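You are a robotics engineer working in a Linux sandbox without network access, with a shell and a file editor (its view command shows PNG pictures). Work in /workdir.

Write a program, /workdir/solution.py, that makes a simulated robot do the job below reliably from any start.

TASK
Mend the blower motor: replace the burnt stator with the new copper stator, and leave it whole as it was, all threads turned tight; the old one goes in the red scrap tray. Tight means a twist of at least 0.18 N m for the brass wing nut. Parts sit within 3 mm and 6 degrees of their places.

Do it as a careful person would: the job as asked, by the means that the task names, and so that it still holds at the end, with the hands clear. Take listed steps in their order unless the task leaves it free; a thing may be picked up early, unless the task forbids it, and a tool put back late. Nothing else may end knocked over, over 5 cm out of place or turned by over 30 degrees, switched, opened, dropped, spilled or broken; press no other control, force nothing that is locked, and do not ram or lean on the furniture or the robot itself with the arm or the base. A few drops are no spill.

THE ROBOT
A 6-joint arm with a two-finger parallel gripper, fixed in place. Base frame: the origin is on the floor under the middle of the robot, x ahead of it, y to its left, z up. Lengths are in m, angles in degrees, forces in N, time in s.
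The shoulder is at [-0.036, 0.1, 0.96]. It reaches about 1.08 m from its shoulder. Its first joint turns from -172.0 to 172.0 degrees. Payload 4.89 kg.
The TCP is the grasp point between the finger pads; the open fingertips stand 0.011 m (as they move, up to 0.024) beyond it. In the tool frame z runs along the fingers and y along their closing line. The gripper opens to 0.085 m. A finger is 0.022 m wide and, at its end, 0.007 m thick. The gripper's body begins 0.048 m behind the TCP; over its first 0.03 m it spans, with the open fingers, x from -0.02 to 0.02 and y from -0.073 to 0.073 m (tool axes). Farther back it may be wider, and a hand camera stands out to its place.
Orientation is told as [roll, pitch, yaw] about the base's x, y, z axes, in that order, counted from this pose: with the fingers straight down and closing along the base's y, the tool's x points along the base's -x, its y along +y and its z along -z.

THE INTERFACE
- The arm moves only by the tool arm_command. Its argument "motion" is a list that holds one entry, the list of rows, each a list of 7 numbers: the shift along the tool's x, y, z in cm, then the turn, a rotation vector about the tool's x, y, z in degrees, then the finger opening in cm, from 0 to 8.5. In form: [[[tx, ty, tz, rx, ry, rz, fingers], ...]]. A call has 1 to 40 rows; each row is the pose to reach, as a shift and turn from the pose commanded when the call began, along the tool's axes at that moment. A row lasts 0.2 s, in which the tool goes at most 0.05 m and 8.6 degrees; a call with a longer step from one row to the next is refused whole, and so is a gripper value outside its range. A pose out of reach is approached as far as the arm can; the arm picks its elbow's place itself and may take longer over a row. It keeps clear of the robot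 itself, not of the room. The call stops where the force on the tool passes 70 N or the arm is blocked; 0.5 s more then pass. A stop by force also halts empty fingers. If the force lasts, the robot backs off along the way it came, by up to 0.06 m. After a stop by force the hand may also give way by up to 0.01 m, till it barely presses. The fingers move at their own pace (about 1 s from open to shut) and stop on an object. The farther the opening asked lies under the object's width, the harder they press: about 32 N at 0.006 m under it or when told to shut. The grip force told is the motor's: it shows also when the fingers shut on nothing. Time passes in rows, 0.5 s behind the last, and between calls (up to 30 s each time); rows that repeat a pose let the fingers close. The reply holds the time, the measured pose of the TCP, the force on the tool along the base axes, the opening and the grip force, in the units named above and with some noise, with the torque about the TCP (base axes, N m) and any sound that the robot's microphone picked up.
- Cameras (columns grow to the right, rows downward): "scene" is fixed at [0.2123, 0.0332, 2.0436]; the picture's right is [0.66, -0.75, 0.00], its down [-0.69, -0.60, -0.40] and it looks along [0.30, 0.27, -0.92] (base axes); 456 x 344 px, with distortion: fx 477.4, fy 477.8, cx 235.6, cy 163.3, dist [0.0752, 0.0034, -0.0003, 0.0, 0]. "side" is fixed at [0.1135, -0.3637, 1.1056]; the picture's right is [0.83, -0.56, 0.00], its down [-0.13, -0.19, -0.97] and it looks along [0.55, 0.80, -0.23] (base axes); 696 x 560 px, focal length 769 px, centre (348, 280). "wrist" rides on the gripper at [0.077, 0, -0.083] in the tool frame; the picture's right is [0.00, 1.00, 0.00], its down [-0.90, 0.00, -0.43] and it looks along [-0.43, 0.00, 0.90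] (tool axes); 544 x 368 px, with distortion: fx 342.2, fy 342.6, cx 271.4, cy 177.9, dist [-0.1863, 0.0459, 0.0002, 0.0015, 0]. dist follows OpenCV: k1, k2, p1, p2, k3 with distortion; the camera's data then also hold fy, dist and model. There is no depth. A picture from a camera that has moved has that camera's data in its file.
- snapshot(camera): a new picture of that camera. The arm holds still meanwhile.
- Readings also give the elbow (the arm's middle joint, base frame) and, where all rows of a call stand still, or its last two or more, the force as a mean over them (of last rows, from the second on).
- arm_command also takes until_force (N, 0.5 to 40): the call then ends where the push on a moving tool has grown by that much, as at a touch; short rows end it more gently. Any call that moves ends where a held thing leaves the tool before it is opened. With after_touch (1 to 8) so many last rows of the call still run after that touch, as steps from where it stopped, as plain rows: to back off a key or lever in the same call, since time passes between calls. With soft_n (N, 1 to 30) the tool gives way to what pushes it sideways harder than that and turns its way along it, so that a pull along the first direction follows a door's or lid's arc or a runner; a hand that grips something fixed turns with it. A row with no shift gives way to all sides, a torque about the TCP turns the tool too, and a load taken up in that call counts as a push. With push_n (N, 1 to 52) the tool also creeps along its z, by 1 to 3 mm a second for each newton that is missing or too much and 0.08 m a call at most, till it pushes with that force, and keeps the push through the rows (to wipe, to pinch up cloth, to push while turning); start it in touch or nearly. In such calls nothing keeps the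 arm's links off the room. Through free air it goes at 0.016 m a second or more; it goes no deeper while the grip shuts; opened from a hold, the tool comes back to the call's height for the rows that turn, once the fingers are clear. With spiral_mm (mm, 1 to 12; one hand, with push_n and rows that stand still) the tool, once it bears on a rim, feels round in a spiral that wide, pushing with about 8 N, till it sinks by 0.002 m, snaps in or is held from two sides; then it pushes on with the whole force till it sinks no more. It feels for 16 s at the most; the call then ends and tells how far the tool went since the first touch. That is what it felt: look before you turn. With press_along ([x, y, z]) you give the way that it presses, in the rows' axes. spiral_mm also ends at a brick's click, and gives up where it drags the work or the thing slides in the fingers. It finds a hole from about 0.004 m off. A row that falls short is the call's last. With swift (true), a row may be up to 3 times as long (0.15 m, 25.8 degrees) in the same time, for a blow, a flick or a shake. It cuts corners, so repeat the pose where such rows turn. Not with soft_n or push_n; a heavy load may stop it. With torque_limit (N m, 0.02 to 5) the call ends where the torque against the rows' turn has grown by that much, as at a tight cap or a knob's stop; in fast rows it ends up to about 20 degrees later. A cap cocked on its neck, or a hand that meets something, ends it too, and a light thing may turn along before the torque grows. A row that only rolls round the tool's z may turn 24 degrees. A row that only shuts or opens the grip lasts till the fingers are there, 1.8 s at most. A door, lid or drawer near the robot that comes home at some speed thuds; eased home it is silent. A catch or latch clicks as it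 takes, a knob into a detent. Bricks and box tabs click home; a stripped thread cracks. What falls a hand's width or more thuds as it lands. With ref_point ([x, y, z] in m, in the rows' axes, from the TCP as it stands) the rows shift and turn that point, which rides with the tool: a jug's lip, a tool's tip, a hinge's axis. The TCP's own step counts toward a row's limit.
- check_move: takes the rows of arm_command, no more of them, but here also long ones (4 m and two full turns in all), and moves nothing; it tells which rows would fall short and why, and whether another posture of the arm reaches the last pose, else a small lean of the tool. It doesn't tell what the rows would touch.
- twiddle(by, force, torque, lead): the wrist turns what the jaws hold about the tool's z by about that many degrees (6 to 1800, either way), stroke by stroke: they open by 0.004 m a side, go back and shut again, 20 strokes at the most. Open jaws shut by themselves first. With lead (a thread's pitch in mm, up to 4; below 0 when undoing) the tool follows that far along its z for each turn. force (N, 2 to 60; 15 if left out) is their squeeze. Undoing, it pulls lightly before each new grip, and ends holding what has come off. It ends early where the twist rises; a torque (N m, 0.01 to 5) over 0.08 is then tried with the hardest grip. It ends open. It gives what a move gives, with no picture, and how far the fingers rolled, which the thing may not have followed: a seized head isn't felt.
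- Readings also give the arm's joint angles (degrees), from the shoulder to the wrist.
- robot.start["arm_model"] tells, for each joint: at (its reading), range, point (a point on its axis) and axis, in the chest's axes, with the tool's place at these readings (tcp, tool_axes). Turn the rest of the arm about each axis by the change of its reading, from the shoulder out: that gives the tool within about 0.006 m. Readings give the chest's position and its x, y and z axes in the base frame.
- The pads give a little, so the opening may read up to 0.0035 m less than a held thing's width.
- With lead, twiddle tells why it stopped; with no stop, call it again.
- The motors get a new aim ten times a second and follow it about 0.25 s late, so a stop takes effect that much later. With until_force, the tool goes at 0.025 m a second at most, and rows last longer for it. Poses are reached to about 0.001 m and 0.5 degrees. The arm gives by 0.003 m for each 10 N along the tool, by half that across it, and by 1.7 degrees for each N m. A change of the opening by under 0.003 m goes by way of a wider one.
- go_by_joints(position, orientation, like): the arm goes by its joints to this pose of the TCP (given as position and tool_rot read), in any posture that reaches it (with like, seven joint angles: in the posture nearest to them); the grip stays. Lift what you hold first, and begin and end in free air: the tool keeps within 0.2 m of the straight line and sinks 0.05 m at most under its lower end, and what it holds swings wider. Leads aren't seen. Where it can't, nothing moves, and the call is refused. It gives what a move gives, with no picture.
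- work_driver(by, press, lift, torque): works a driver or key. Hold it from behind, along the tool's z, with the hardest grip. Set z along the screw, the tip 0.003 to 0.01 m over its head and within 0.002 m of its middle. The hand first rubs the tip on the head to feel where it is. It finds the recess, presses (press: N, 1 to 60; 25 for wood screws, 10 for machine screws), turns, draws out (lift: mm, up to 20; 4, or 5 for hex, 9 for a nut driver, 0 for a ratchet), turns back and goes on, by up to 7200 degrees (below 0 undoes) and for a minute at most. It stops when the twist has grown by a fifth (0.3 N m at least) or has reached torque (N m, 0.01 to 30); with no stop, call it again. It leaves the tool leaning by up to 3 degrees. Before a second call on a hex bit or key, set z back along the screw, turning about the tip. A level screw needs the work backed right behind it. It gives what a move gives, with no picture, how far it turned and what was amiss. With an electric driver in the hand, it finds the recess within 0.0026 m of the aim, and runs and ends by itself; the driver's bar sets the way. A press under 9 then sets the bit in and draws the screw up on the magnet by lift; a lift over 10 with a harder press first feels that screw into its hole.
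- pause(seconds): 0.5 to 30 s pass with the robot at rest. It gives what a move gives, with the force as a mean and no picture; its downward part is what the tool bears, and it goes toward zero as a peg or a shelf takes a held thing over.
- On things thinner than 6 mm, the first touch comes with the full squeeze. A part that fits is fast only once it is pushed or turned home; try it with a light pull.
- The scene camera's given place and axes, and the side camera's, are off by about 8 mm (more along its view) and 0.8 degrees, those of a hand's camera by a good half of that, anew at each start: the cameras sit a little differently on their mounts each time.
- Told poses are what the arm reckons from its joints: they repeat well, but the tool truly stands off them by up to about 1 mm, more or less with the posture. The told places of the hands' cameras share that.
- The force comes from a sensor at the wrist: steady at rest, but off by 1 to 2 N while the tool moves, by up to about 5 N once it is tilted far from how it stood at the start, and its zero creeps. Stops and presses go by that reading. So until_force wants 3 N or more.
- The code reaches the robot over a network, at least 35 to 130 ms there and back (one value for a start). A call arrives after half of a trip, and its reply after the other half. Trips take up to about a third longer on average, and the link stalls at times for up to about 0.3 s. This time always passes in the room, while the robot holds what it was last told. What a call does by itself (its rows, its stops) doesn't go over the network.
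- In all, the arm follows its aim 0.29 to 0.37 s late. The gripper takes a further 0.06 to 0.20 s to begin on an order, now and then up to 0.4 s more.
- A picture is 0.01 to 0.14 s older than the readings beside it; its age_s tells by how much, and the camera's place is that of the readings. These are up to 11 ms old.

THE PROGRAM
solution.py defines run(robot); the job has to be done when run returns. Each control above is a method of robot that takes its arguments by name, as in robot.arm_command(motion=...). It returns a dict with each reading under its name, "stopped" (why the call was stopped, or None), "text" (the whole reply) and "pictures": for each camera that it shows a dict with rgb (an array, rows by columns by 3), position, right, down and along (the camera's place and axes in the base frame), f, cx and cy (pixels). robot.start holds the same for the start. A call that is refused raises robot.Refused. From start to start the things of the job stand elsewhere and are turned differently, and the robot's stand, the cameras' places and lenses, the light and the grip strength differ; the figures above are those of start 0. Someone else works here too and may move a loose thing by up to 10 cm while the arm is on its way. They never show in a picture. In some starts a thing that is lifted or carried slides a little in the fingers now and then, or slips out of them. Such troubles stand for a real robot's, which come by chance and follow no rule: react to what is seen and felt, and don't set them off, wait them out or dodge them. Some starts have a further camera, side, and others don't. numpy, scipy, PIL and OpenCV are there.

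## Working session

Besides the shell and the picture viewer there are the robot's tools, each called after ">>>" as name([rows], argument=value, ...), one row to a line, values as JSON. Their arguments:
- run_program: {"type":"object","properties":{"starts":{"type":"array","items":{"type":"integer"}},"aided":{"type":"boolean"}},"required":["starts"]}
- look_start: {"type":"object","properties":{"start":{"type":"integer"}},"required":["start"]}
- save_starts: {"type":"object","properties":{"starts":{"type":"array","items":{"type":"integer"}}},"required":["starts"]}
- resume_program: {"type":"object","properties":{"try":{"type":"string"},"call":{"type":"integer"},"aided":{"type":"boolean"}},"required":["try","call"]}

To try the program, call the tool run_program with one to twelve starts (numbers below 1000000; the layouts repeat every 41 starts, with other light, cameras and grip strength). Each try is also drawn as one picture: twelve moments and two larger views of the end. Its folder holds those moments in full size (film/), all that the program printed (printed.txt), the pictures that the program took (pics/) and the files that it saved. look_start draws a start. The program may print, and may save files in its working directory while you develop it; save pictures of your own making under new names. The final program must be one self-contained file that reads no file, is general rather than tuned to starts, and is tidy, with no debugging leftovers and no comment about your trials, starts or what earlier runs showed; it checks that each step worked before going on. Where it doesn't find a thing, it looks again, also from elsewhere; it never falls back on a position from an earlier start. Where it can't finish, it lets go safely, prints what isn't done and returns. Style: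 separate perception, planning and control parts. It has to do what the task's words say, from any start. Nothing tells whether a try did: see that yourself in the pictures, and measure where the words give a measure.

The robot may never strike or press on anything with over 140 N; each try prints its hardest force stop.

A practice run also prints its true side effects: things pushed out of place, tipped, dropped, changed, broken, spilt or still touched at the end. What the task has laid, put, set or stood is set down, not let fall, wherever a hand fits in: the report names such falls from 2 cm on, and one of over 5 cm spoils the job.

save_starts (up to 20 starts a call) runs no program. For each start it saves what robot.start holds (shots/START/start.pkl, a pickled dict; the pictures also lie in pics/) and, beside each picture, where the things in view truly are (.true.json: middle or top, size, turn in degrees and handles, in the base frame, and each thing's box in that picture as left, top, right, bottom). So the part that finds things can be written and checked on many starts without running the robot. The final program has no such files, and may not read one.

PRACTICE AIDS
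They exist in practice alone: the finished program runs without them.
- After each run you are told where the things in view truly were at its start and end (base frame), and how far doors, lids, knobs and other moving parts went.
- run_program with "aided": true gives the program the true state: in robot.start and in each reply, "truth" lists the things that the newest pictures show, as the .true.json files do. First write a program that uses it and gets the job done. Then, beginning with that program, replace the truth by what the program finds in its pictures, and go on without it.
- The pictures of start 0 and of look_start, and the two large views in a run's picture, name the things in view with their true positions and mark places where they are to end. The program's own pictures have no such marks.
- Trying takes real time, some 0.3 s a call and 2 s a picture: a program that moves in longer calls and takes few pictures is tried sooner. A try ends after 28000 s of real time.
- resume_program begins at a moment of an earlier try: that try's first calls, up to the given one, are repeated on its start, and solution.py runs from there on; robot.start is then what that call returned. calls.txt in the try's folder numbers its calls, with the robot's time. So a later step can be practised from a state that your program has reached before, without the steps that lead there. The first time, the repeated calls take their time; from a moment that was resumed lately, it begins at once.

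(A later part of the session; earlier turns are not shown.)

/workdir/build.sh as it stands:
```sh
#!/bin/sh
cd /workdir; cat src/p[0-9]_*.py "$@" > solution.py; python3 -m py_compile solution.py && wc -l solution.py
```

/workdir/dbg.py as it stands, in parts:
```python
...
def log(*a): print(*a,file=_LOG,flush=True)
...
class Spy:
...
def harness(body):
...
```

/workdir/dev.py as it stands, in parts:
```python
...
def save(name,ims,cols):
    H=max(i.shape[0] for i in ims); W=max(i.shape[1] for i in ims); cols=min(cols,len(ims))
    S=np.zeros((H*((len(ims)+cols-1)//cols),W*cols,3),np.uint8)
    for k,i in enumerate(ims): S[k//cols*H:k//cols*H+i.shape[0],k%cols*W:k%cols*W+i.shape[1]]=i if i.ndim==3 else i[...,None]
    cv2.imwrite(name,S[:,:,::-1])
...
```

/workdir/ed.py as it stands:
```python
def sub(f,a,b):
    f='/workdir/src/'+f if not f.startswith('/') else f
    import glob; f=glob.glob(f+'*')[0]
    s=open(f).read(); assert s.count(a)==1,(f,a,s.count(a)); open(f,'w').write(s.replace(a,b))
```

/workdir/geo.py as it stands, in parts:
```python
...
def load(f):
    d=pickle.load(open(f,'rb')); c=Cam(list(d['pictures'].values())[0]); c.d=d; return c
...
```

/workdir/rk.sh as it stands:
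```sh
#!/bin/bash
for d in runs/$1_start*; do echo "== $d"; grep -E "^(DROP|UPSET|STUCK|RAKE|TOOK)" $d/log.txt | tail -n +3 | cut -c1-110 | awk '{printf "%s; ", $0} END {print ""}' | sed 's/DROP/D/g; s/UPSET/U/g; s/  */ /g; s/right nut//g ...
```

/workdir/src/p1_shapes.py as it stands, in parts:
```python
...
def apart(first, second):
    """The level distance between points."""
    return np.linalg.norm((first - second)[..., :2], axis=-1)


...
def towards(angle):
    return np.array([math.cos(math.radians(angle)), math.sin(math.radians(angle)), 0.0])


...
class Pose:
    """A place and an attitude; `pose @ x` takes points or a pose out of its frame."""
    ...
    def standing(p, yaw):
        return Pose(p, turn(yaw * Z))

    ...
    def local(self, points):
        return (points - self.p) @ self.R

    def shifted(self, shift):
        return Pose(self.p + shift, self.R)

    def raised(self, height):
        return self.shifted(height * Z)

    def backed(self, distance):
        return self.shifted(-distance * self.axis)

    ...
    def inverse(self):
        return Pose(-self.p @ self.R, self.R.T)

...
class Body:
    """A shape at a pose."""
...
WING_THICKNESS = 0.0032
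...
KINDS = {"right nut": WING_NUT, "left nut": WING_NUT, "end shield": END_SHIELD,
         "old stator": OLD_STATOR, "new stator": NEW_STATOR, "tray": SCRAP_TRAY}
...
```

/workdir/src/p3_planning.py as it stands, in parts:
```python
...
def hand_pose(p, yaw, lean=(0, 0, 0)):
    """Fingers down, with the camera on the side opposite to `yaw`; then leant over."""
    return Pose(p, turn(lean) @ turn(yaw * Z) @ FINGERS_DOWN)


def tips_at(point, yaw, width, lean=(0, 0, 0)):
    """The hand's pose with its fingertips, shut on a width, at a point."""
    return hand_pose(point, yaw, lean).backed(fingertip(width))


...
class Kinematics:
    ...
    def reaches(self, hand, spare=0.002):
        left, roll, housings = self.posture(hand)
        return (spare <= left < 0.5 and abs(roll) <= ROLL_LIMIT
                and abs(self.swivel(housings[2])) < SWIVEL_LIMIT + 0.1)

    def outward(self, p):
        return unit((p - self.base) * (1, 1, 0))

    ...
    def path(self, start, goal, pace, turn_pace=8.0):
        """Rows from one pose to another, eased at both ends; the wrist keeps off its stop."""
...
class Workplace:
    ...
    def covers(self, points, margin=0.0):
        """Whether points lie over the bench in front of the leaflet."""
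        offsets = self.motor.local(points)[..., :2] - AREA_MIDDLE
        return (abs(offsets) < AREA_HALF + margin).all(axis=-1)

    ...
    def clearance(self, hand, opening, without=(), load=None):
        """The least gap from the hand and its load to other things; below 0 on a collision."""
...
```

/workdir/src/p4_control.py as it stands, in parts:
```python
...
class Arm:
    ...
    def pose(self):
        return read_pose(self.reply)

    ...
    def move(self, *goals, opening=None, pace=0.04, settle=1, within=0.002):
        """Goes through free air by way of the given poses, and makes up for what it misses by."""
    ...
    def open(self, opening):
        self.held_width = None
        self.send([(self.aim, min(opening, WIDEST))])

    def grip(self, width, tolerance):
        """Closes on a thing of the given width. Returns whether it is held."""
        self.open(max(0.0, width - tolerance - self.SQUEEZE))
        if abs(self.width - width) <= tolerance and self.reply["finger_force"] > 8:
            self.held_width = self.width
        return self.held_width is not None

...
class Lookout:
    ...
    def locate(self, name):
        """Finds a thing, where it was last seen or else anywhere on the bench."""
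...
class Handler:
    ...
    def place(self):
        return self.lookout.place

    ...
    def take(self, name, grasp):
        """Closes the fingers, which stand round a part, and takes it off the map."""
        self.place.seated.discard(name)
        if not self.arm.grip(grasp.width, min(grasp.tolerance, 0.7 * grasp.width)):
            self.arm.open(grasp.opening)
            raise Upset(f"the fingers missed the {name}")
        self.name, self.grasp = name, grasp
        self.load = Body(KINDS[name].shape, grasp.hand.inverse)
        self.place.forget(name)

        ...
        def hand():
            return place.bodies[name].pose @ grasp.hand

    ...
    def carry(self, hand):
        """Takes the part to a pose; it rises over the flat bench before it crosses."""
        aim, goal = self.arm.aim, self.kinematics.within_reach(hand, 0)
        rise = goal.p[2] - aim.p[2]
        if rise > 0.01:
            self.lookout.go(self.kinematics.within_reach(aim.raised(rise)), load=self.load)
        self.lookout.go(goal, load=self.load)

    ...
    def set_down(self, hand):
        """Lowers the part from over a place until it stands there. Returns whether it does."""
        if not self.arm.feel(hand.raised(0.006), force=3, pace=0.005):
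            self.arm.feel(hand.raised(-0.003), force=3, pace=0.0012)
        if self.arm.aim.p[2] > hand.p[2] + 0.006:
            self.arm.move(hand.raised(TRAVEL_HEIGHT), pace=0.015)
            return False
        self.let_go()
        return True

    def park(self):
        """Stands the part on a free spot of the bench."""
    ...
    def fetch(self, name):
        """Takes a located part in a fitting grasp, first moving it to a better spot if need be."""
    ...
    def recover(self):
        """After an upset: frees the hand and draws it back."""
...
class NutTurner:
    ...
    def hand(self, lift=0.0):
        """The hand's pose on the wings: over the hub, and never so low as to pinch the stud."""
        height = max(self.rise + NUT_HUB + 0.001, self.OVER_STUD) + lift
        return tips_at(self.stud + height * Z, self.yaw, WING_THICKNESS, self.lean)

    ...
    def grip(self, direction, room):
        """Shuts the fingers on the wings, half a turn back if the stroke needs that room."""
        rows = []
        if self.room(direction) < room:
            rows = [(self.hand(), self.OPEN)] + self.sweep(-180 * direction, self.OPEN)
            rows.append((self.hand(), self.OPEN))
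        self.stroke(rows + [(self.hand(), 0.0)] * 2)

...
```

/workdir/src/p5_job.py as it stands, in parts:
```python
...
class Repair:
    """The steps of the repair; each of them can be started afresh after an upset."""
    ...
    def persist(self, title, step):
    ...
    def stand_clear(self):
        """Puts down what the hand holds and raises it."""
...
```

```bash
cd /workdir && cat > exX.py <<'E'

import random as _rnd
def body(spy):
    R=_rnd.Random(int(abs(spy.start['pictures']['wrist']['rgb'][::7,::7].astype(int).sum())))
    import builtins; globals()['print']=lambda *a,**k: builtins.print(*a,**k) if not str(a[0]).endswith('again') else None
    J=Repair(spy); J.persist('survey',J.lookout.survey); H=J.handler; W=J.place; arm=J.arm; K=arm.kinematics
    def block():
        for e in reversed(spy.tape):
            b=[x for x in e[2].get('truth',[]) if 'rotor block' in x['name']]
            if b: return np.array(b[0]['centre'])*(1,1,0)+W.level*Z
    J.persist('off',partial(J.take_nut_off,'right nut'))
    res=[]
    for name,count in (('right nut',3),('new stator',2)):
        def get(): J.lookout.locate(name); H.fetch(name)
        for k in range(count+1):
            try: J.persist('get',get)
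            except Stuck as e: res.append('STUCK'); break
            res.append('ok')
            try:
                if k==count: H.park(); break
                B=block(); hand=None
                for _ in range(400):
                    a=R.uniform(-180,180)
                    if name=='right nut':
                        p=B+(0.034+R.uniform(0.008,0.015))*towards(a)
                        h=tips_at(p+0.027*Z,a+R.choice((90,-90))+R.uniform(-10,10),WING_THICKNESS)
                    else:
                        p=B+(0.034+0.0365+R.uniform(0.003,0.008))*towards(a)
                        h=Pose.standing(p,0)@Pose(R=hand_pose(p,a+R.choice((0,180))).R@H.load.pose.R)@H.load.pose.inverse
                        if abs(towards(a)@K.outward(p))>0.6 and _<300: continue
                    if K.reaches(h,0.006) and K.reaches(h.backed(0.05),0.006) and W.clearance(h,H.grasp.opening,(),H.load)>0.01 and W.covers(p): hand=h; break
                if hand is None: res.append('nospot'); H.park(); break
                log('DROP',Spy.n,name,'gap %.1f'%(1000*(apart(p,B)-0.034)))
                H.carry(hand.raised(0.046))
                if name=='right nut':
                    arm.move(hand); arm.held_width=None; arm.open(0.014); H.recover()
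                elif not H.set_down(hand): H.park()
            except Upset: H.recover()
    print(res); J.stand_clear()
run=harness(body)
E
./build.sh dbg.py exX.py
```

```text
2335 solution.py
```

>>> run_program(starts=[28,69,110,15,56,7,48,5], aided=true)

```text
start 28: the program ran to its end; ended at 633 s after 306 calls; force stops 0; side effects: none; picture: runs/051_start28/film.png
truly, at the start (base frame, m): new copper stator middle [0.097, -0.583, 0.754], turned 15.0 degrees; motor rotor middle [0.29, -0.53, 0.818], turned -135.0 degrees; motor end shield middle [0.29, -0.53, 0.821], turned -135.0 degrees; brass wing nut middle [0.323, -0.497, 0.837], turned -135.0 degrees; brass wing nut middle [0.257, -0.564, 0.837], turned -135.0 degrees; burnt stator middle [0.29, -0.53, 0.797], turned -135.0 degrees; motor scrap top [0.148, -0.743, 0.739], turned 125.0 degrees; rotor block middle [0.467, -0.474, 0.747], turned -135.0 degrees
truly, at the end (base frame, m): new copper stator middle [0.006, -0.676, 0.754], turned 85.0 degrees; motor rotor middle [0.29, -0.53, 0.818], turned -135.0 degrees; motor end shield middle [0.29, -0.53, 0.821], turned -135.0 degrees; brass wing nut middle [0.323, -0.497, 0.837], turned -135.0 degrees; brass wing nut middle [0.457, -0.366, 0.743], turned 98.0 degrees; burnt stator middle [0.29, -0.53, 0.797], turned -135.0 degrees; motor scrap top [0.148, -0.743, 0.739], turned 125.0 degrees; red scrap tray middle [0.148, -0.743, 0.749], turned 125.0 degrees; green plug middle [-0.044, -0.86, 0.741], turned -135.0 degrees; green lead middle [-0.131, -0.809, 0.738]; green plug middle [-0.08, -0.897, 0.741], turned -135.0 degrees; red plug middle [-0.143, -0.959, 0.741], turned -135.0 degrees; red lead middle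 [-0.23, -0.908, 0.738]; red plug middle [-0.179, -0.996, 0.741], turned -135.0 degrees
['ok', 'ok', 'ok', 'ok', 'ok', 'ok', 'ok']
calls 306 t 632.9 cpu 46

start 69: the program ran to its end; ended at 593 s after 294 calls; force stops 0; side effects: none; picture: runs/051_start69/film.png
truly, at the start (base frame, m): new copper stator middle [0.097, -0.583, 0.754], turned 15.0 degrees; motor rotor middle [0.29, -0.53, 0.818], turned -135.0 degrees; motor end shield middle [0.29, -0.53, 0.821], turned -135.0 degrees; brass wing nut middle [0.323, -0.497, 0.837], turned -135.0 degrees; brass wing nut middle [0.257, -0.564, 0.837], turned -135.0 degrees; burnt stator middle [0.29, -0.53, 0.797], turned -135.0 degrees; motor scrap top [0.148, -0.743, 0.739], turned 125.0 degrees
truly, at the end (base frame, m): new copper stator middle [0.476, -0.329, 0.754], turned 114.0 degrees; motor rotor middle [0.29, -0.53, 0.818], turned -135.0 degrees; motor end shield middle [0.29, -0.53, 0.822], turned -135.0 degrees; brass wing nut middle [0.323, -0.497, 0.837], turned -135.0 degrees; brass wing nut middle [0.346, -0.388, 0.743], turned 5.0 degrees; burnt stator middle [0.29, -0.53, 0.797], turned -135.0 degrees; motor scrap top [0.148, -0.743, 0.739], turned 125.0 degrees; rotor block middle [0.467, -0.472, 0.747], turned -136.0 degrees; blower motor leaflet middle [0.497, -0.678, 0.868], turned -134.0 degrees
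['ok', 'ok', 'ok', 'ok', 'ok', 'ok', 'ok']
calls 294 t 593.1 cpu 45

start 110: the program ran to its end; ended at 635 s after 313 calls; force stops 0; side effects: none; picture: runs/051_start110/film.png
truly, at the start (base frame, m): new copper stator middle [0.097, -0.583, 0.754], turned 15.0 degrees; motor rotor middle [0.29, -0.53, 0.818], turned -135.0 degrees; motor end shield middle [0.29, -0.53, 0.821], turned -135.0 degrees; brass wing nut middle [0.323, -0.497, 0.837], turned -135.0 degrees; brass wing nut middle [0.257, -0.564, 0.837], turned -135.0 degrees; burnt stator middle [0.29, -0.53, 0.797], turned -135.0 degrees; motor scrap top [0.148, -0.743, 0.739], turned 125.0 degrees; red scrap tray middle [0.148, -0.743, 0.749], turned 125.0 degrees; green lead middle [-0.131, -0.809, 0.738]; green plug middle [-0.044, -0.86, 0.741], turned -135.0 degrees
truly, at the end (base frame, m): new copper stator middle [0.364, -0.352, 0.754], turned 141.0 degrees; motor rotor middle [0.29, -0.53, 0.818], turned -135.0 degrees; motor end shield middle [0.29, -0.53, 0.822], turned -135.0 degrees; brass wing nut middle [0.323, -0.497, 0.837], turned -135.0 degrees; brass wing nut middle [0.473, -0.321, 0.743], turned 148.0 degrees; burnt stator middle [0.29, -0.53, 0.797], turned -135.0 degrees; motor scrap top [0.148, -0.743, 0.739], turned 125.0 degrees; rotor block middle [0.473, -0.477, 0.747], turned -135.0 degrees; blower motor leaflet middle [0.497, -0.678, 0.868], turned -134.0 degrees
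['ok', 'ok', 'ok', 'ok', 'ok', 'ok', 'ok']
calls 313 t 634.6 cpu 48

start 15: the program ran to its end; ended at 532 s after 255 calls; force stops 0; side effects: motor stator is still touched; picture: runs/051_start15/film.png
truly, at the start (base frame, m): new copper stator middle [0.799, -0.362, 0.754], turned 147.0 degrees; motor rotor middle [0.714, -0.318, 0.818], turned -135.0 degrees; motor end shield middle [0.714, -0.318, 0.821], turned -135.0 degrees; brass wing nut middle [0.747, -0.285, 0.837], turned -135.0 degrees; brass wing nut middle [0.681, -0.351, 0.837], turned -135.0 degrees; burnt stator middle [0.714, -0.318, 0.797], turned -135.0 degrees; motor scrap top [0.547, -0.506, 0.739], turned -158.0 degrees; green lead middle [0.293, -0.597, 0.738]; green plug middle [0.381, -0.648, 0.741], turned -135.0 degrees; green plug middle [0.344, -0.684, 0.741], turned -135.0 degrees; red scrap tray middle [0.547, -0.506, 0.749], turned -158.0 degrees; red plug middle [0.282, -0.747, 0.741], turned -135.0 degrees; red lead middle [0.194, -0.696, 0.738]; red plug middle [0.245, -0.783, 0.741], turned -135.0 degrees
truly, at the end (base frame, m): new copper stator middle [0.567, -0.278, 0.794], turned -69.0 degrees; motor rotor middle [0.714, -0.318, 0.818], turned -135.0 degrees; motor end shield middle [0.714, -0.318, 0.822], turned -135.0 degrees; brass wing nut middle [0.747, -0.285, 0.837], turned -135.0 degrees; brass wing nut middle [0.806, -0.158, 0.743], turned -101.0 degrees; burnt stator middle [0.714, -0.318, 0.797], turned -135.0 degrees; motor scrap top [0.547, -0.506, 0.739], turned -158.0 degrees; red scrap tray middle [0.547, -0.506, 0.749], turned -158.0 degrees; rotor block middle [0.892, -0.261, 0.747], turned -135.0 degrees; blower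 motor leaflet middle [0.891, -0.501, 0.868], turned -133.0 degrees; green plug middle [0.381, -0.648, 0.741], turned -135.0 degrees; green lead middle [0.293, -0.597, 0.738]
Traceback (most recent call last):
  File "solution.py", line 2290, in run
    try: body(spy)
         ~~~~^^^^^
  File "solution.py", line 2332, in body
    elif not H.set_down(hand): H.park()
                               ~~~~~~^^
  File "solution.py", line 1783, in park
    raise Stuck(f"there is no free spot for the {self.name}")
<run_path>.Stuck: there is no free spot for the new stator

calls 255 t 532.3 cpu 43

start 56: the program ran to its end; ended at 563 s after 277 calls; force stops 0; side effects: none; picture: runs/051_start56/film.png
truly, at the start (base frame, m): new copper stator middle [0.799, -0.362, 0.754], turned 147.0 degrees; motor rotor middle [0.714, -0.318, 0.818], turned -135.0 degrees; motor end shield middle [0.714, -0.318, 0.821], turned -135.0 degrees; brass wing nut middle [0.747, -0.285, 0.837], turned -135.0 degrees; brass wing nut middle [0.681, -0.351, 0.837], turned -135.0 degrees; burnt stator middle [0.714, -0.318, 0.797], turned -135.0 degrees; motor scrap top [0.547, -0.506, 0.739], turned -158.0 degrees; red scrap tray middle [0.547, -0.506, 0.749], turned -158.0 degrees; green lead middle [0.293, -0.597, 0.738]; green plug middle [0.381, -0.648, 0.741], turned -135.0 degrees
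truly, at the end (base frame, m): new copper stator middle [0.849, -0.092, 0.754], turned -88.0 degrees; motor rotor middle [0.714, -0.318, 0.818], turned -135.0 degrees; motor end shield middle [0.714, -0.318, 0.822], turned -135.0 degrees; brass wing nut middle [0.747, -0.285, 0.837], turned -135.0 degrees; brass wing nut middle [0.81, -0.172, 0.743], turned -19.0 degrees; burnt stator middle [0.714, -0.318, 0.797], turned -135.0 degrees; motor scrap top [0.547, -0.506, 0.739], turned -158.0 degrees; rotor block middle [0.891, -0.261, 0.747], turned -135.0 degrees; blower motor leaflet middle [0.891, -0.501, 0.868], turned -133.0 degrees
['ok', 'ok', 'ok', 'ok', 'ok', 'ok', 'ok']
calls 277 t 562.8 cpu 43

start 7: the program ran to its end; ended at 572 s after 276 calls; force stops 0; side effects: none; picture: runs/051_start7/film.png
truly, at the start (base frame, m): new copper stator middle [0.902, -0.04, 0.754], turned 106.0 degrees; motor rotor middle [0.83, 0.08, 0.818], turned -90.0 degrees; motor end shield middle [0.83, 0.08, 0.821], turned -90.0 degrees; brass wing nut middle [0.83, 0.127, 0.837], turned -90.0 degrees; brass wing nut middle [0.83, 0.033, 0.837], turned -90.0 degrees; burnt stator middle [0.83, 0.08, 0.797], turned -90.0 degrees; motor scrap top [0.751, -0.181, 0.739], turned -79.0 degrees; red scrap tray middle [0.751, -0.181, 0.749], turned -79.0 degrees
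truly, at the end (base frame, m): new copper stator middle [0.826, 0.355, 0.754], turned -44.0 degrees; motor rotor middle [0.83, 0.08, 0.818], turned -90.0 degrees; motor end shield middle [0.83, 0.08, 0.822], turned -90.0 degrees; brass wing nut middle [0.83, 0.127, 0.837], turned -90.0 degrees; brass wing nut middle [0.766, 0.225, 0.743], turned -135.0 degrees; burnt stator middle [0.83, 0.08, 0.797], turned -90.0 degrees; motor scrap top [0.751, -0.181, 0.739], turned -79.0 degrees; rotor block middle [0.915, 0.246, 0.747], turned -89.0 degrees; blower motor leaflet middle [1.085, 0.047, 0.868], turned -91.0 degrees
['ok', 'ok', 'ok', 'ok', 'ok', 'ok', 'ok']
calls 276 t 571.9 cpu 41

start 48: the program ran to its end; ended at 592 s after 280 calls; force stops 0; side effects: none; picture: runs/051_start48/film.png
truly, at the start (base frame, m): new copper stator middle [0.902, -0.041, 0.754], turned 106.0 degrees; motor rotor middle [0.83, 0.08, 0.818], turned -90.0 degrees; motor end shield middle [0.83, 0.08, 0.821], turned -90.0 degrees; brass wing nut middle [0.83, 0.127, 0.837], turned -90.0 degrees; brass wing nut middle [0.83, 0.033, 0.837], turned -90.0 degrees; burnt stator middle [0.83, 0.08, 0.797], turned -90.0 degrees; motor scrap top [0.751, -0.181, 0.739], turned -79.0 degrees; red scrap tray middle [0.751, -0.181, 0.749], turned -79.0 degrees
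truly, at the end (base frame, m): new copper stator middle [0.86, 0.289, 0.754], turned 149.0 degrees; motor rotor middle [0.83, 0.08, 0.818], turned -90.0 degrees; motor end shield middle [0.83, 0.08, 0.822], turned -90.0 degrees; brass wing nut middle [0.83, 0.127, 0.837], turned -90.0 degrees; brass wing nut middle [0.823, 0.358, 0.743], turned 108.0 degrees; burnt stator middle [0.83, 0.08, 0.797], turned -90.0 degrees; motor scrap top [0.751, -0.181, 0.739], turned -79.0 degrees; rotor block middle [0.915, 0.246, 0.747], turned -90.0 degrees; blower motor leaflet middle [1.085, 0.046, 0.868], turned -91.0 degrees
['ok', 'ok', 'ok', 'ok', 'ok', 'ok', 'ok']
calls 280 t 591.8 cpu 61

start 5: the program ran to its end; ended at 569 s after 266 calls; force stops 0; side effects: none; picture: runs/051_start5/film.png
truly, at the start (base frame, m): new copper stator middle [0.268, -0.771, 0.754], turned -176.0 degrees; motor rotor middle [0.38, -0.73, 0.818], turned 180.0 degrees; motor end shield middle [0.38, -0.73, 0.821], turned -180.0 degrees; brass wing nut middle [0.427, -0.73, 0.837], turned -180.0 degrees; brass wing nut middle [0.333, -0.73, 0.837], turned -180.0 degrees; burnt stator middle [0.38, -0.73, 0.797], turned -180.0 degrees; motor scrap top [0.14, -0.708, 0.739], turned -169.0 degrees
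truly, at the end (base frame, m): new copper stator middle [0.61, -0.699, 0.754], turned -68.0 degrees; motor rotor middle [0.38, -0.73, 0.818], turned 180.0 degrees; motor end shield middle [0.38, -0.73, 0.822], turned -180.0 degrees; brass wing nut middle [0.427, -0.73, 0.837], turned -180.0 degrees; brass wing nut middle [0.52, -0.666, 0.743], turned -154.0 degrees; burnt stator middle [0.38, -0.73, 0.797], turned 180.0 degrees; motor scrap top [0.14, -0.708, 0.739], turned -169.0 degrees; rotor block middle [0.546, -0.814, 0.747], turned 179.0 degrees
['ok', 'ok', 'ok', 'ok', 'ok', 'ok', 'ok']
calls 266 t 568.5 cpu 42
```

```bash
cd /workdir && ./rk.sh 051 | cut -c1-700; echo; awk '/^DROP.*new stator/{f=1} f' runs/051_start15/log.txt | cut -c1-190 | tail -48 | head -40
```

```text
== runs/051_start110
D 72 gap 14.2; U 88 met; T 0 0; T 0 0; D 119 gap 8.4; U 135 met; U 145 met; U 155 met; U 165 met; T 15 15; T 0 0; D 200 gap 12.0; U 216 met; T 0 0; T 0 0; TOOK new stator lean 0 0; D 269 new stator gap 42.6; TOOK new stator lean 0 0; D 287 new stator gap 40.4; TOOK new stator lean 0 0; 
== runs/051_start15
D 78 gap 14.1; U 94 met; T 0 0; T 0 0; D 125 gap 14.6; U 139 the is not where it was; T 0 0; D 155 gap 11.3; U 171 met; T 8 8; T 0 0; TOOK new stator lean 0 0; D 220 new stator gap 41.7; TOOK new stator lean 0 0; D 237 new stator gap 40.1; STUCK 255 there is no free spot for the new stator; 
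== runs/051_start28
D 73 gap 10.1; U 89 met; T 0 0; T 0 0; D 122 gap 14.3; U 138 met; T 0 0; T 0 0; D 169 gap 9.5; U 185 met; U 196 the is not where it was; T 8 8; T 0 0; TOOK new stator lean 0 0; D 248 new stator gap 42.9; TOOK new stator lean 0 0; D 265 new stator gap 43.7; TOOK new stator lean 0 0; 
== runs/051_start48
D 76 gap 9.3; U 92 met; T 0 0; T 0 0; D 123 gap 10.6; U 139 met; T 0 0; T 0 0; D 170 gap 12.8; U 172 slip; T 8 8; T 0 0; TOOK new stator lean 0 0; D 240 new stator gap 42.6; TOOK new stator lean 0 0; D 257 new stator gap 43.0; TOOK new stator lean 0 0; U 275 slip; 
== runs/051_start5
D 72 gap 9.1; U 88 met; T 0 0; T 0 0; D 119 gap 11.7; U 135 met; T 0 0; T 0 0; D 166 gap 9.3; T 0 0; T 0 0; TOOK new stator lean 0 0; D 224 new stator gap 42.0; TOOK new stator lean 0 0; D 243 new stator gap 44.0; TOOK new stator lean 0 0; U 261 slip; 
== runs/051_start56
D 78 gap 9.8; U 94 met; T 0 0; T 0 0; D 125 gap 11.0; T 0 0; T 0 0; D 163 gap 12.0; U 179 met; T 0 0; T 0 0; TOOK new stator lean 0 0; D 231 new stator gap 42.6; TOOK new stator lean 0 0; D 248 new stator gap 40.6; TOOK new stator lean 0 0; 
== runs/051_start69
D 77 gap 8.2; U 93 met; T 0 0; T 0 0; D 126 gap 12.8; U 142 met; T 0 0; T 0 0; D 173 gap 10.2; U 189 met; U 200 the is not where it was; T 8 8; T 0 0; TOOK new stator lean 0 0; D 250 new stator gap 41.0; TOOK new stator lean 0 0; D 268 new stator gap 43.5; TOOK new stator lean 0 0; 
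== runs/051_start7
D 72 gap 10.6; U 88 met; T 0 0; T 0 0; D 119 gap 9.1; U 135 met; T 0 0; T 0 0; D 167 gap 10.6; U 183 met; T 0 0; T 0 0; TOOK new stator lean 0 0; D 234 new stator gap 40.7; TOOK new stator lean 0 0; D 251 new stator gap 44.0; TOOK new stator lean 0 0; 

  226 t476 examine.go.move 11  0.928 -0.1891 0.8555 | 0.0 0.0 -57.8 F 1.3 -0.4 0.4 Tz 0.01 w 0.0853 0.0  
  227 snap wrist get.locate.examine
  228 t480 examine.go.move 14  0.9249 -0.2036 0.8556 | 0.1 0.0 32.1 F 1.2 0.8 0.8 Tz 0.02 w 0.0853 0.0  
  229 snap wrist get.locate.examine
IDENT 229 new stator ov 0.74 ed 0.70 err [-0.6 -0.1 -0.4] tilt 0/0 dyaw -3.2
PHASE 2 err [-0.6 -0.1 -0.4] tilt 0/0 dyaw -2.0
  230 t483 take_hold.go.move 9  0.933 -0.1978 0.8005 | 0.1 0.2 -17.2 F 1.0 0.4 1.2 Tz 0.02 w 0.0853 0.0  
  231 snap wrist pick_anyhow.take_hold.confirm
JUDGE 231 new stator ov 0.78 ed 0.63 err [-0.9  0.1 -0.4] tilt 0/0 dyaw -2.0
  232 t484 pick_anyhow.take_hold.move 1  0.933 -0.1978 0.8006 | 0.1 0.2 -17.1 F 1.3 0.3 0.7 Tz 0.01 w 0.0853 0.2  
  233 t487 pick_anyhow.take_hold.feel 9 until=4 0.9325 -0.1978 0.7694 | -0.1 0.2 -17.1 F 0.6 0.6 3.8 Tz 0.0 w 0.0853 0.3  
  234 snap wrist pick_anyhow.take_hold.confirm
JUDGE 234 new stator ov 0.77 ed 0.54 err [-0.8  0.  -0.4] tilt 0/0 dyaw -2.0
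  235 t488 pick_anyhow.take_hold.move 2  0.9325 -0.1978 0.7694 | -0.1 0.2 -17.1 F 0.7 0.4 4.0 Tz -0.02 w 0.0853 0.2  
  236 t490 take.grip.open 1  0.9334 -0.1993 0.7743 | -0.8 -0.1 -17.0 F 1.98 -1.64 8.04 Tz 0.13 w 0.0728 32.0  
TOOK new stator lean 0 in part 0 w 0.0728/0.0730
  237 t492 pick_anyhow.lift.feel 10 until=20 0.9326 -0.1978 0.8077 | -0.1 0.2 -17.1 F 1.2 0.1 -4.6 Tz 0.0 w 0.0728 31.4  
DROP 237 new stator gap 40.1
  238 t496 carry.go.move 14  0.907 -0.1877 0.8137 | -0.1 -0.1 -100.9 F 1.6 0.0 -4.1 Tz 0.0 w 0.0728 31.5  
  239 t499 body.set_down.feel 10 until=3 0.9069 -0.1882 0.7745 | -0.2 -0.1 -100.9 F 1.1 -0.1 -2.6 Tz 0.02 w 0.0728 31.6  
  240 t500 body.set_down.feel 10 until=3 0.9069 -0.1882 0.7745 | -0.2 -0.1 -100.9 F 1.9 -0.1 -1.1 Tz 0.02 w 0.0728 31.2 stopped in row 4: the force on the tool changed by as much as was aske
  241 t502 body.set_down.move 6  0.9069 -0.1882 0.8142 | -0.1 -0.1 -100.9 F 1.0 0.3 -4.3 Tz 0.0 w 0.0728 31.0  
  242 t504 carry.go.move 5  0.8657 -0.128 0.814 | -0.1 -0.1 -100.9 F 1.2 0.1 -3.8 Tz 0.02 w 0.0728 31.7  
  243 t507 park.set_down.feel 10 until=3 0.8665 -0.1284 0.7744 | -0.2 -0.1 -100.9 F 1.3 0.5 -2.7 Tz 0.03 w 0.0728 31.0  
  244 t508 park.set_down.feel 10 until=3 0.8665 -0.1284 0.7744 | -0.2 -0.1 -100.9 F 1.9 0.2 -1.3 Tz 0.03 w 0.0728 31.1 stopped in row 4: the force on the tool changed by as much as was asked
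  245 t510 park.set_down.move 6  0.866 -0.1282 0.8137 | -0.1 -0.1 -100.9 F 1.1 0.5 -4.0 Tz 0.01 w 0.0728 30.9  
  246 t512 carry.go.move 6  0.7359 -0.108 0.8137 | -0.1 -0.1 -100.9 F 1.9 0.2 -3.9 Tz 0.01 w 0.0728 31.4  
  247 t515 park.set_down.feel 10 until=3 0.7357 -0.1084 0.7745 | -0.2 -0.1 -100.9 F 0.6 0.2 -2.0 Tz 0.02 w 0.0728 31.2 stopped in row 10: the force on the tool changed by as much as was aske
  248 t517 park.set_down.move 6  0.7355 -0.1082 0.8142 | -0.1 -0.1 -100.9 F 1.0 0.0 -4.1 Tz 0.01 w 0.0728 31.7  
  249 t519 carry.go.move 6  0.6465 -0.1882 0.8141 | -0.1 -0.1 -100.9 F 1.4 0.7 -4.1 Tz 0.02 w 0.0728 31.7  
  250 t522 park.set_down.feel 10 until=3 0.6462 -0.1881 0.7745 | -0.2 -0.1 -100.9 F 0.8 -0.3 -2.0 Tz 0.04 w 0.0728 31.9  
  251 t523 park.set_down.feel 10 until=3 0.6462 -0.1881 0.7745 | -0.2 -0.1 -100.9 F 1.7 -0.6 -1.9 Tz 0.02 w 0.0728 31.9 stopped in row 4: the force on the tool changed by as much as was aske
  252 t525 park.set_down.move 6  0.6459 -0.1881 0.814 | -0.1 -0.1 -100.9 F 1.3 0.4 -4.0 Tz 0.01 w 0.0728 32.1  
  253 t527 carry.go.move 6  0.5659 -0.2787 0.8144 | -0.1 -0.1 -100.9 F 1.4 0.1 -4.4 Tz 0.03 w 0.0728 31.8  
  254 t530 park.set_down.feel 10 until=3 0.5664 -0.2783 0.7746 | -0.2 -0.1 -100.9 F 1.6 0.1 -2.9 Tz 0.01 w 0.0728 31.3 stopped in row 10: the force on the tool changed by as much as was aske
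  255 t532 park.set_down.move 6  0.5663 -0.2783 0.8142 | -0.1 -0.1 -100.9 F 1.1 0.1 -4.5 Tz 0.01 w 0.0728 31.4  
STUCK 255 there is no free spot for the new stator
Traceback (most recent call last):
  File "solution.py", line 2290, in run
    try: body(spy)
```

```bash
cd /workdir && python3 - <<'E'
import pickle,glob,numpy as np
from PIL import Image
tape=pickle.load(open('runs/051_start15/tape.pkl','rb'))
ims=[tape[i][2]['pictures']['wrist']['rgb'] for i in (231,234)]
Image.fromarray(np.hstack(ims)).save('v/s15.png')
print(tape[236][2]['text'][:600])
res={}
for d in sorted(glob.glob('runs/049_start*')+glob.glob('runs/051_start*')):
    tape=pickle.load(open(d+'/tape.pkl','rb')); prev=None
    for e in tape:
        if e[0]=='arm_command':
            if e[3]=='take.grip.open' and prev is not None:
                res.setdefault(round(e[2]['width'],2),[]).append(round(1000*(e[2]['position'][2]-prev['position'][2]),1))
            prev=e[2]
for k,v in sorted(res.items()): print(k,len(v),np.percentile(v,[0,10,50,90,100]))
E
```

```text
time_s: 489.8
position: [0.9334, -0.1993, 0.7743]
tool_rot: [-0.8, -0.1, -17.0]
wrist_force: [2.7, -1.2, 9.1]
mean force: [1.98, -1.64, 8.04]
torque: [-0.41, 0.28, 0.13]
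width: 0.0728
finger_force: 32.0
joint angles: [-21.2, 71.3, 0.0, 30.6, 102.0, 90.8, -4.2]
elbow: [0.438, -0.139, 1.097]
joints allow a turn about the tool's z of: [180.0, -170.0]
chest position: [-0.0001, 0.0001, 0.96]
chest axes: [[1.0, 0.0, 0.0003], [0.0, 1.0, 0.0], [-0.0003, 0.0, 1.0]]
0.0 89 [-1.1 -0.1  0.   0.1  0.2]
0.02 25 [-0.8  -0.06  0.    0.1   0.1 ]
0.03 23 [0.   0.02 0.1  0.4  0.6 ]
0.06 16 [-0.7   0.05  0.1   0.3   0.4 ]
0.07 35 [-0.6  0.   0.1  4.5  4.9]
```

View /workdir/v/s15.png

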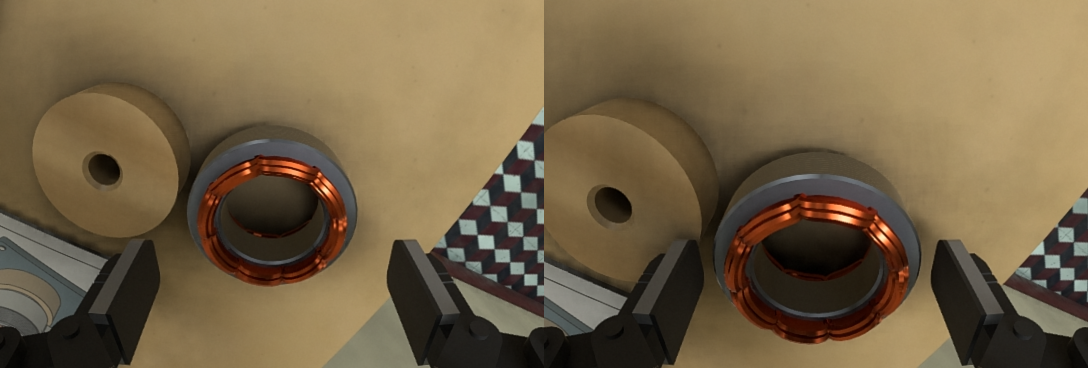

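```bash
cd /workdir && cat > /tmp/e.py <<'E'
import sys; sys.path.insert(0,'/workdir')
from ed import sub
sub('p4','''        """Closes the fingers, which stand round a part, and takes it off the map."""
        self.place.seated.discard(name)
''','''        """Closes the fingers, which stand round a part, and takes it off the map.

        Fingertips that bear on something push the hand back as they close.
        """
        before = self.arm.pose
        self.place.seated.discard(name)
''')
sub('p4','''        self.name, self.grasp = name, grasp
        self.load = Body(KINDS[name].shape, grasp.hand.inverse)
''','''        pushed_back = max(0.0, self.arm.pose.local(before.p)[2])
        self.name, self.grasp = name, grasp
        self.load = Body(KINDS[name].shape, grasp.hand.inverse.shifted(pushed_back * Z))
''')
sub('p4',"        if self.arm.aim.p[2] > hand.p[2] + 0.006:","        if self.arm.aim.p[2] > hand.p[2] + 0.01:")
E
python3 /tmp/e.py; grep -n "class Pose" -A62 src/p1_shapes.py | grep -n -A3 "def shifted\|def local\|def backed"; ./build.sh dbg.py exX.py
```

```text
16:77-    def local(self, points):
17-78-        return (points - self.p) @ self.R
18-79-
19:80-    def shifted(self, shift):
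20-81-        return Pose(self.p + shift, self.R)
21-82-
22-83-    def raised(self, height):
--
25:86-    def backed(self, distance):
26-87-        return self.shifted(-distance * self.axis)
27-88-
28-89-    def turned(self, vector):
2340 solution.py
```

>>> run_program(starts=[15,97,151,89], aided=true)

```text
start 15: the program ran to its end; ended at 554 s after 265 calls; force stops 0; side effects: none; picture: runs/052_start15/film.png
truly, at the start (base frame, m): new copper stator middle [0.799, -0.362, 0.754], turned 147.0 degrees; motor rotor middle [0.714, -0.318, 0.818], turned -135.0 degrees; motor end shield middle [0.714, -0.318, 0.821], turned -135.0 degrees; brass wing nut middle [0.747, -0.285, 0.837], turned -135.0 degrees; brass wing nut middle [0.681, -0.351, 0.837], turned -135.0 degrees; burnt stator middle [0.714, -0.318, 0.797], turned -135.0 degrees; motor scrap top [0.547, -0.506, 0.739], turned -158.0 degrees; green lead middle [0.293, -0.597, 0.738]; green plug middle [0.381, -0.648, 0.741], turned -135.0 degrees; green plug middle [0.344, -0.684, 0.741], turned -135.0 degrees; red scrap tray middle [0.547, -0.506, 0.749], turned -158.0 degrees; red plug middle [0.282, -0.747, 0.741], turned -135.0 degrees; red lead middle [0.194, -0.696, 0.738]; red plug middle [0.245, -0.783, 0.741], turned -135.0 degrees
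truly, at the end (base frame, m): new copper stator middle [0.856, -0.098, 0.754], turned -69.0 degrees; motor rotor middle [0.714, -0.318, 0.818], turned -135.0 degrees; motor end shield middle [0.714, -0.318, 0.822], turned -135.0 degrees; brass wing nut middle [0.747, -0.285, 0.837], turned -135.0 degrees; brass wing nut middle [0.776, -0.178, 0.743], turned -101.0 degrees; burnt stator middle [0.714, -0.318, 0.797], turned -135.0 degrees; motor scrap top [0.547, -0.506, 0.739], turned -158.0 degrees; rotor block middle [0.892, -0.26, 0.747], turned -134.0 degrees; blower motor leaflet middle [0.891, -0.501, 0.868], turned -133.0 degrees
['ok', 'ok', 'ok', 'ok', 'ok', 'ok', 'ok']
calls 265 t 553.8 cpu 45

start 97: the program ran to its end; ended at 603 s after 284 calls; force stops 0; side effects: none; picture: runs/052_start97/film.png
truly, at the start (base frame, m): new copper stator middle [0.799, -0.362, 0.754], turned 147.0 degrees; motor rotor middle [0.714, -0.318, 0.818], turned -135.0 degrees; motor end shield middle [0.714, -0.318, 0.821], turned -135.0 degrees; brass wing nut middle [0.747, -0.285, 0.837], turned -135.0 degrees; brass wing nut middle [0.681, -0.351, 0.837], turned -135.0 degrees; burnt stator middle [0.714, -0.318, 0.797], turned -135.0 degrees; motor scrap top [0.547, -0.506, 0.739], turned -158.0 degrees; red scrap tray middle [0.547, -0.506, 0.749], turned -158.0 degrees
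truly, at the end (base frame, m): new copper stator middle [0.845, -0.092, 0.754], turned 12.0 degrees; motor rotor middle [0.714, -0.318, 0.818], turned -135.0 degrees; motor end shield middle [0.714, -0.318, 0.822], turned -135.0 degrees; brass wing nut middle [0.747, -0.285, 0.837], turned -135.0 degrees; brass wing nut middle [0.775, -0.171, 0.743], turned 34.0 degrees; burnt stator middle [0.714, -0.318, 0.797], turned -135.0 degrees; motor scrap top [0.547, -0.506, 0.739], turned -158.0 degrees; rotor block middle [0.891, -0.263, 0.747], turned -134.0 degrees; blower motor leaflet middle [0.891, -0.501, 0.868], turned -133.0 degrees
['ok', 'ok', 'ok', 'ok', 'ok', 'ok', 'ok']
calls 284 t 603.4 cpu 46

start 151: the program ran to its end; ended at 552 s after 277 calls; force stops 0; side effects: none; picture: runs/052_start151/film.png
truly, at the start (base frame, m): new copper stator middle [0.097, -0.583, 0.754], turned 14.0 degrees; motor rotor middle [0.29, -0.53, 0.818], turned -135.0 degrees; motor end shield middle [0.29, -0.53, 0.821], turned -135.0 degrees; brass wing nut middle [0.323, -0.497, 0.837], turned -135.0 degrees; brass wing nut middle [0.257, -0.564, 0.837], turned -135.0 degrees; burnt stator middle [0.29, -0.53, 0.797], turned -135.0 degrees; motor scrap top [0.147, -0.743, 0.739], turned 125.0 degrees; rotor block middle [0.467, -0.474, 0.747], turned -135.0 degrees
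truly, at the end (base frame, m): new copper stator middle [0.356, -0.362, 0.754], turned 136.0 degrees; motor rotor middle [0.29, -0.53, 0.818], turned -135.0 degrees; motor end shield middle [0.29, -0.53, 0.821], turned -135.0 degrees; brass wing nut middle [0.323, -0.497, 0.837], turned -135.0 degrees; brass wing nut middle [0.465, -0.322, 0.743], turned -26.0 degrees; burnt stator middle [0.29, -0.53, 0.797], turned -135.0 degrees; motor scrap top [0.147, -0.743, 0.739], turned 125.0 degrees; rotor block middle [0.467, -0.472, 0.747], turned -135.0 degrees; blower motor leaflet middle [0.497, -0.678, 0.868], turned -134.0 degrees
['ok', 'ok', 'ok', 'ok', 'ok', 'ok', 'ok']
calls 277 t 551.9 cpu 42

start 89: the program ran to its end; ended at 546 s after 262 calls; force stops 0; side effects: none; picture: runs/052_start89/film.png
truly, at the start (base frame, m): new copper stator middle [0.902, -0.04, 0.754], turned 106.0 degrees; motor rotor middle [0.83, 0.08, 0.818], turned -90.0 degrees; motor end shield middle [0.83, 0.08, 0.821], turned -90.0 degrees; brass wing nut middle [0.83, 0.127, 0.837], turned -90.0 degrees; brass wing nut middle [0.83, 0.033, 0.837], turned -90.0 degrees; burnt stator middle [0.83, 0.08, 0.797], turned -90.0 degrees; motor scrap top [0.751, -0.181, 0.739], turned -79.0 degrees
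truly, at the end (base frame, m): new copper stator middle [0.739, 0.275, 0.754], turned -5.0 degrees; motor rotor middle [0.83, 0.08, 0.818], turned -90.0 degrees; motor end shield middle [0.83, 0.08, 0.822], turned -90.0 degrees; brass wing nut middle [0.83, 0.127, 0.837], turned -90.0 degrees; brass wing nut middle [0.82, 0.336, 0.743], turned -159.0 degrees; burnt stator middle [0.83, 0.08, 0.797], turned -90.0 degrees; motor scrap top [0.751, -0.181, 0.739], turned -79.0 degrees; rotor block middle [0.916, 0.245, 0.747], turned -90.0 degrees; blower motor leaflet middle [1.085, 0.047, 0.868], turned -91.0 degrees
['ok', 'ok', 'ok', 'ok', 'ok', 'ok', 'ok']
calls 262 t 546.0 cpu 42
```

```bash
cd /workdir && ./rk.sh 052 | cut -c1-500; grep -n "pushed_back\|note_blocked\|def blocks" src/*.py; rm -rf src_bak13; cp -r src src_bak13; ./build.sh && python3 lint.py; awk 'length>100' solution.py | wc -l; tail -15 solution.py
```

```text
== runs/052_start15
D 80 gap 14.1; U 94 the is not where it was; T 0 0; D 111 gap 14.6; U 127 met; T 0 0; T 0 0; D 159 gap 11.3; U 175 met; T 8 8; T 0 0; TOOK new stator lean 0 0; D 223 new stator gap 41.7; TOOK new stator lean 0 0; D 240 new stator gap 40.1; TOOK new stator lean 0 0; 
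== runs/052_start151
D 73 gap 9.5; U 89 met; T 0 0; T 0 0; D 121 gap 13.6; U 137 met; T 0 0; T 0 0; D 168 gap 12.6; U 184 met; T 0 0; T 0 0; TOOK new stator lean 0 0; D 234 new stator gap 40.4; TOOK new stator lean 0 0; D 252 new stator gap 40.3; TOOK new stator lean 0 0; 
== runs/052_start89
D 72 gap 9.9; U 88 met; T 0 0; T 0 0; D 119 gap 12.1; U 135 met; T 0 0; T 0 0; D 166 gap 12.9; T 0 0; T 0 0; TOOK new stator lean 0 0; D 220 new stator gap 40.2; TOOK new stator lean 0 0; D 237 new stator gap 4.; TOOK new stator lean 0 0; 
== runs/052_start97
D 78 gap 9.6; U 94 met; U 105 the is not where it was; T 8 8; T 0 0; D 138 gap 11.9; U 154 met; T 0 0; T 0 0; D 185 gap 8.1; T 0 0; T 0 0; TOOK new stator lean 0 0; D 242 new stator gap 40.3; TOOK new stator lean 0 0; D 259 new stator gap 40.1; TOOK new stator lean 0 0; 
src/p3_planning.py:311:    def note_blocked(self, hand):
src/p3_planning.py:442:    def blocks(self, hand):
src/p4_control.py:278:        pushed_back = max(0.0, self.arm.pose.local(before.p)[2])
src/p4_control.py:280:        self.load = Body(KINDS[name].shape, grasp.hand.inverse.shifted(pushed_back * Z))
src/p4_control.py:298:            place.note_blocked(hand())
src/p4_control.py:361:            self.place.note_blocked(hand)
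2211 solution.py
unused ['brass', 'burnt', 'run']
undefined set()
unused in outline ['_eye']
lines 2212 {100: 0, 105: 0, 110: 0}
0
        arm.feel(arm.kinematics.within_reach(arm.aim.raised(0.08)), force=20, pace=0.005)


def run(robot):
    repair = Repair(robot)
    steps = repair.steps()
    try:
        while steps:
            repair.persist(*steps[0])
            steps.pop(0)
        print("Done: the new stator is in, both nuts are tight and the old stator is in the tray.")
    except Exception as trouble:  # whatever it is, the hand must still let go safely
        print(f"Stopping: {trouble}. Not done: {'; '.join(title for title, _ in steps)}.")
    with suppress(Upset):
        repair.stand_clear()
```

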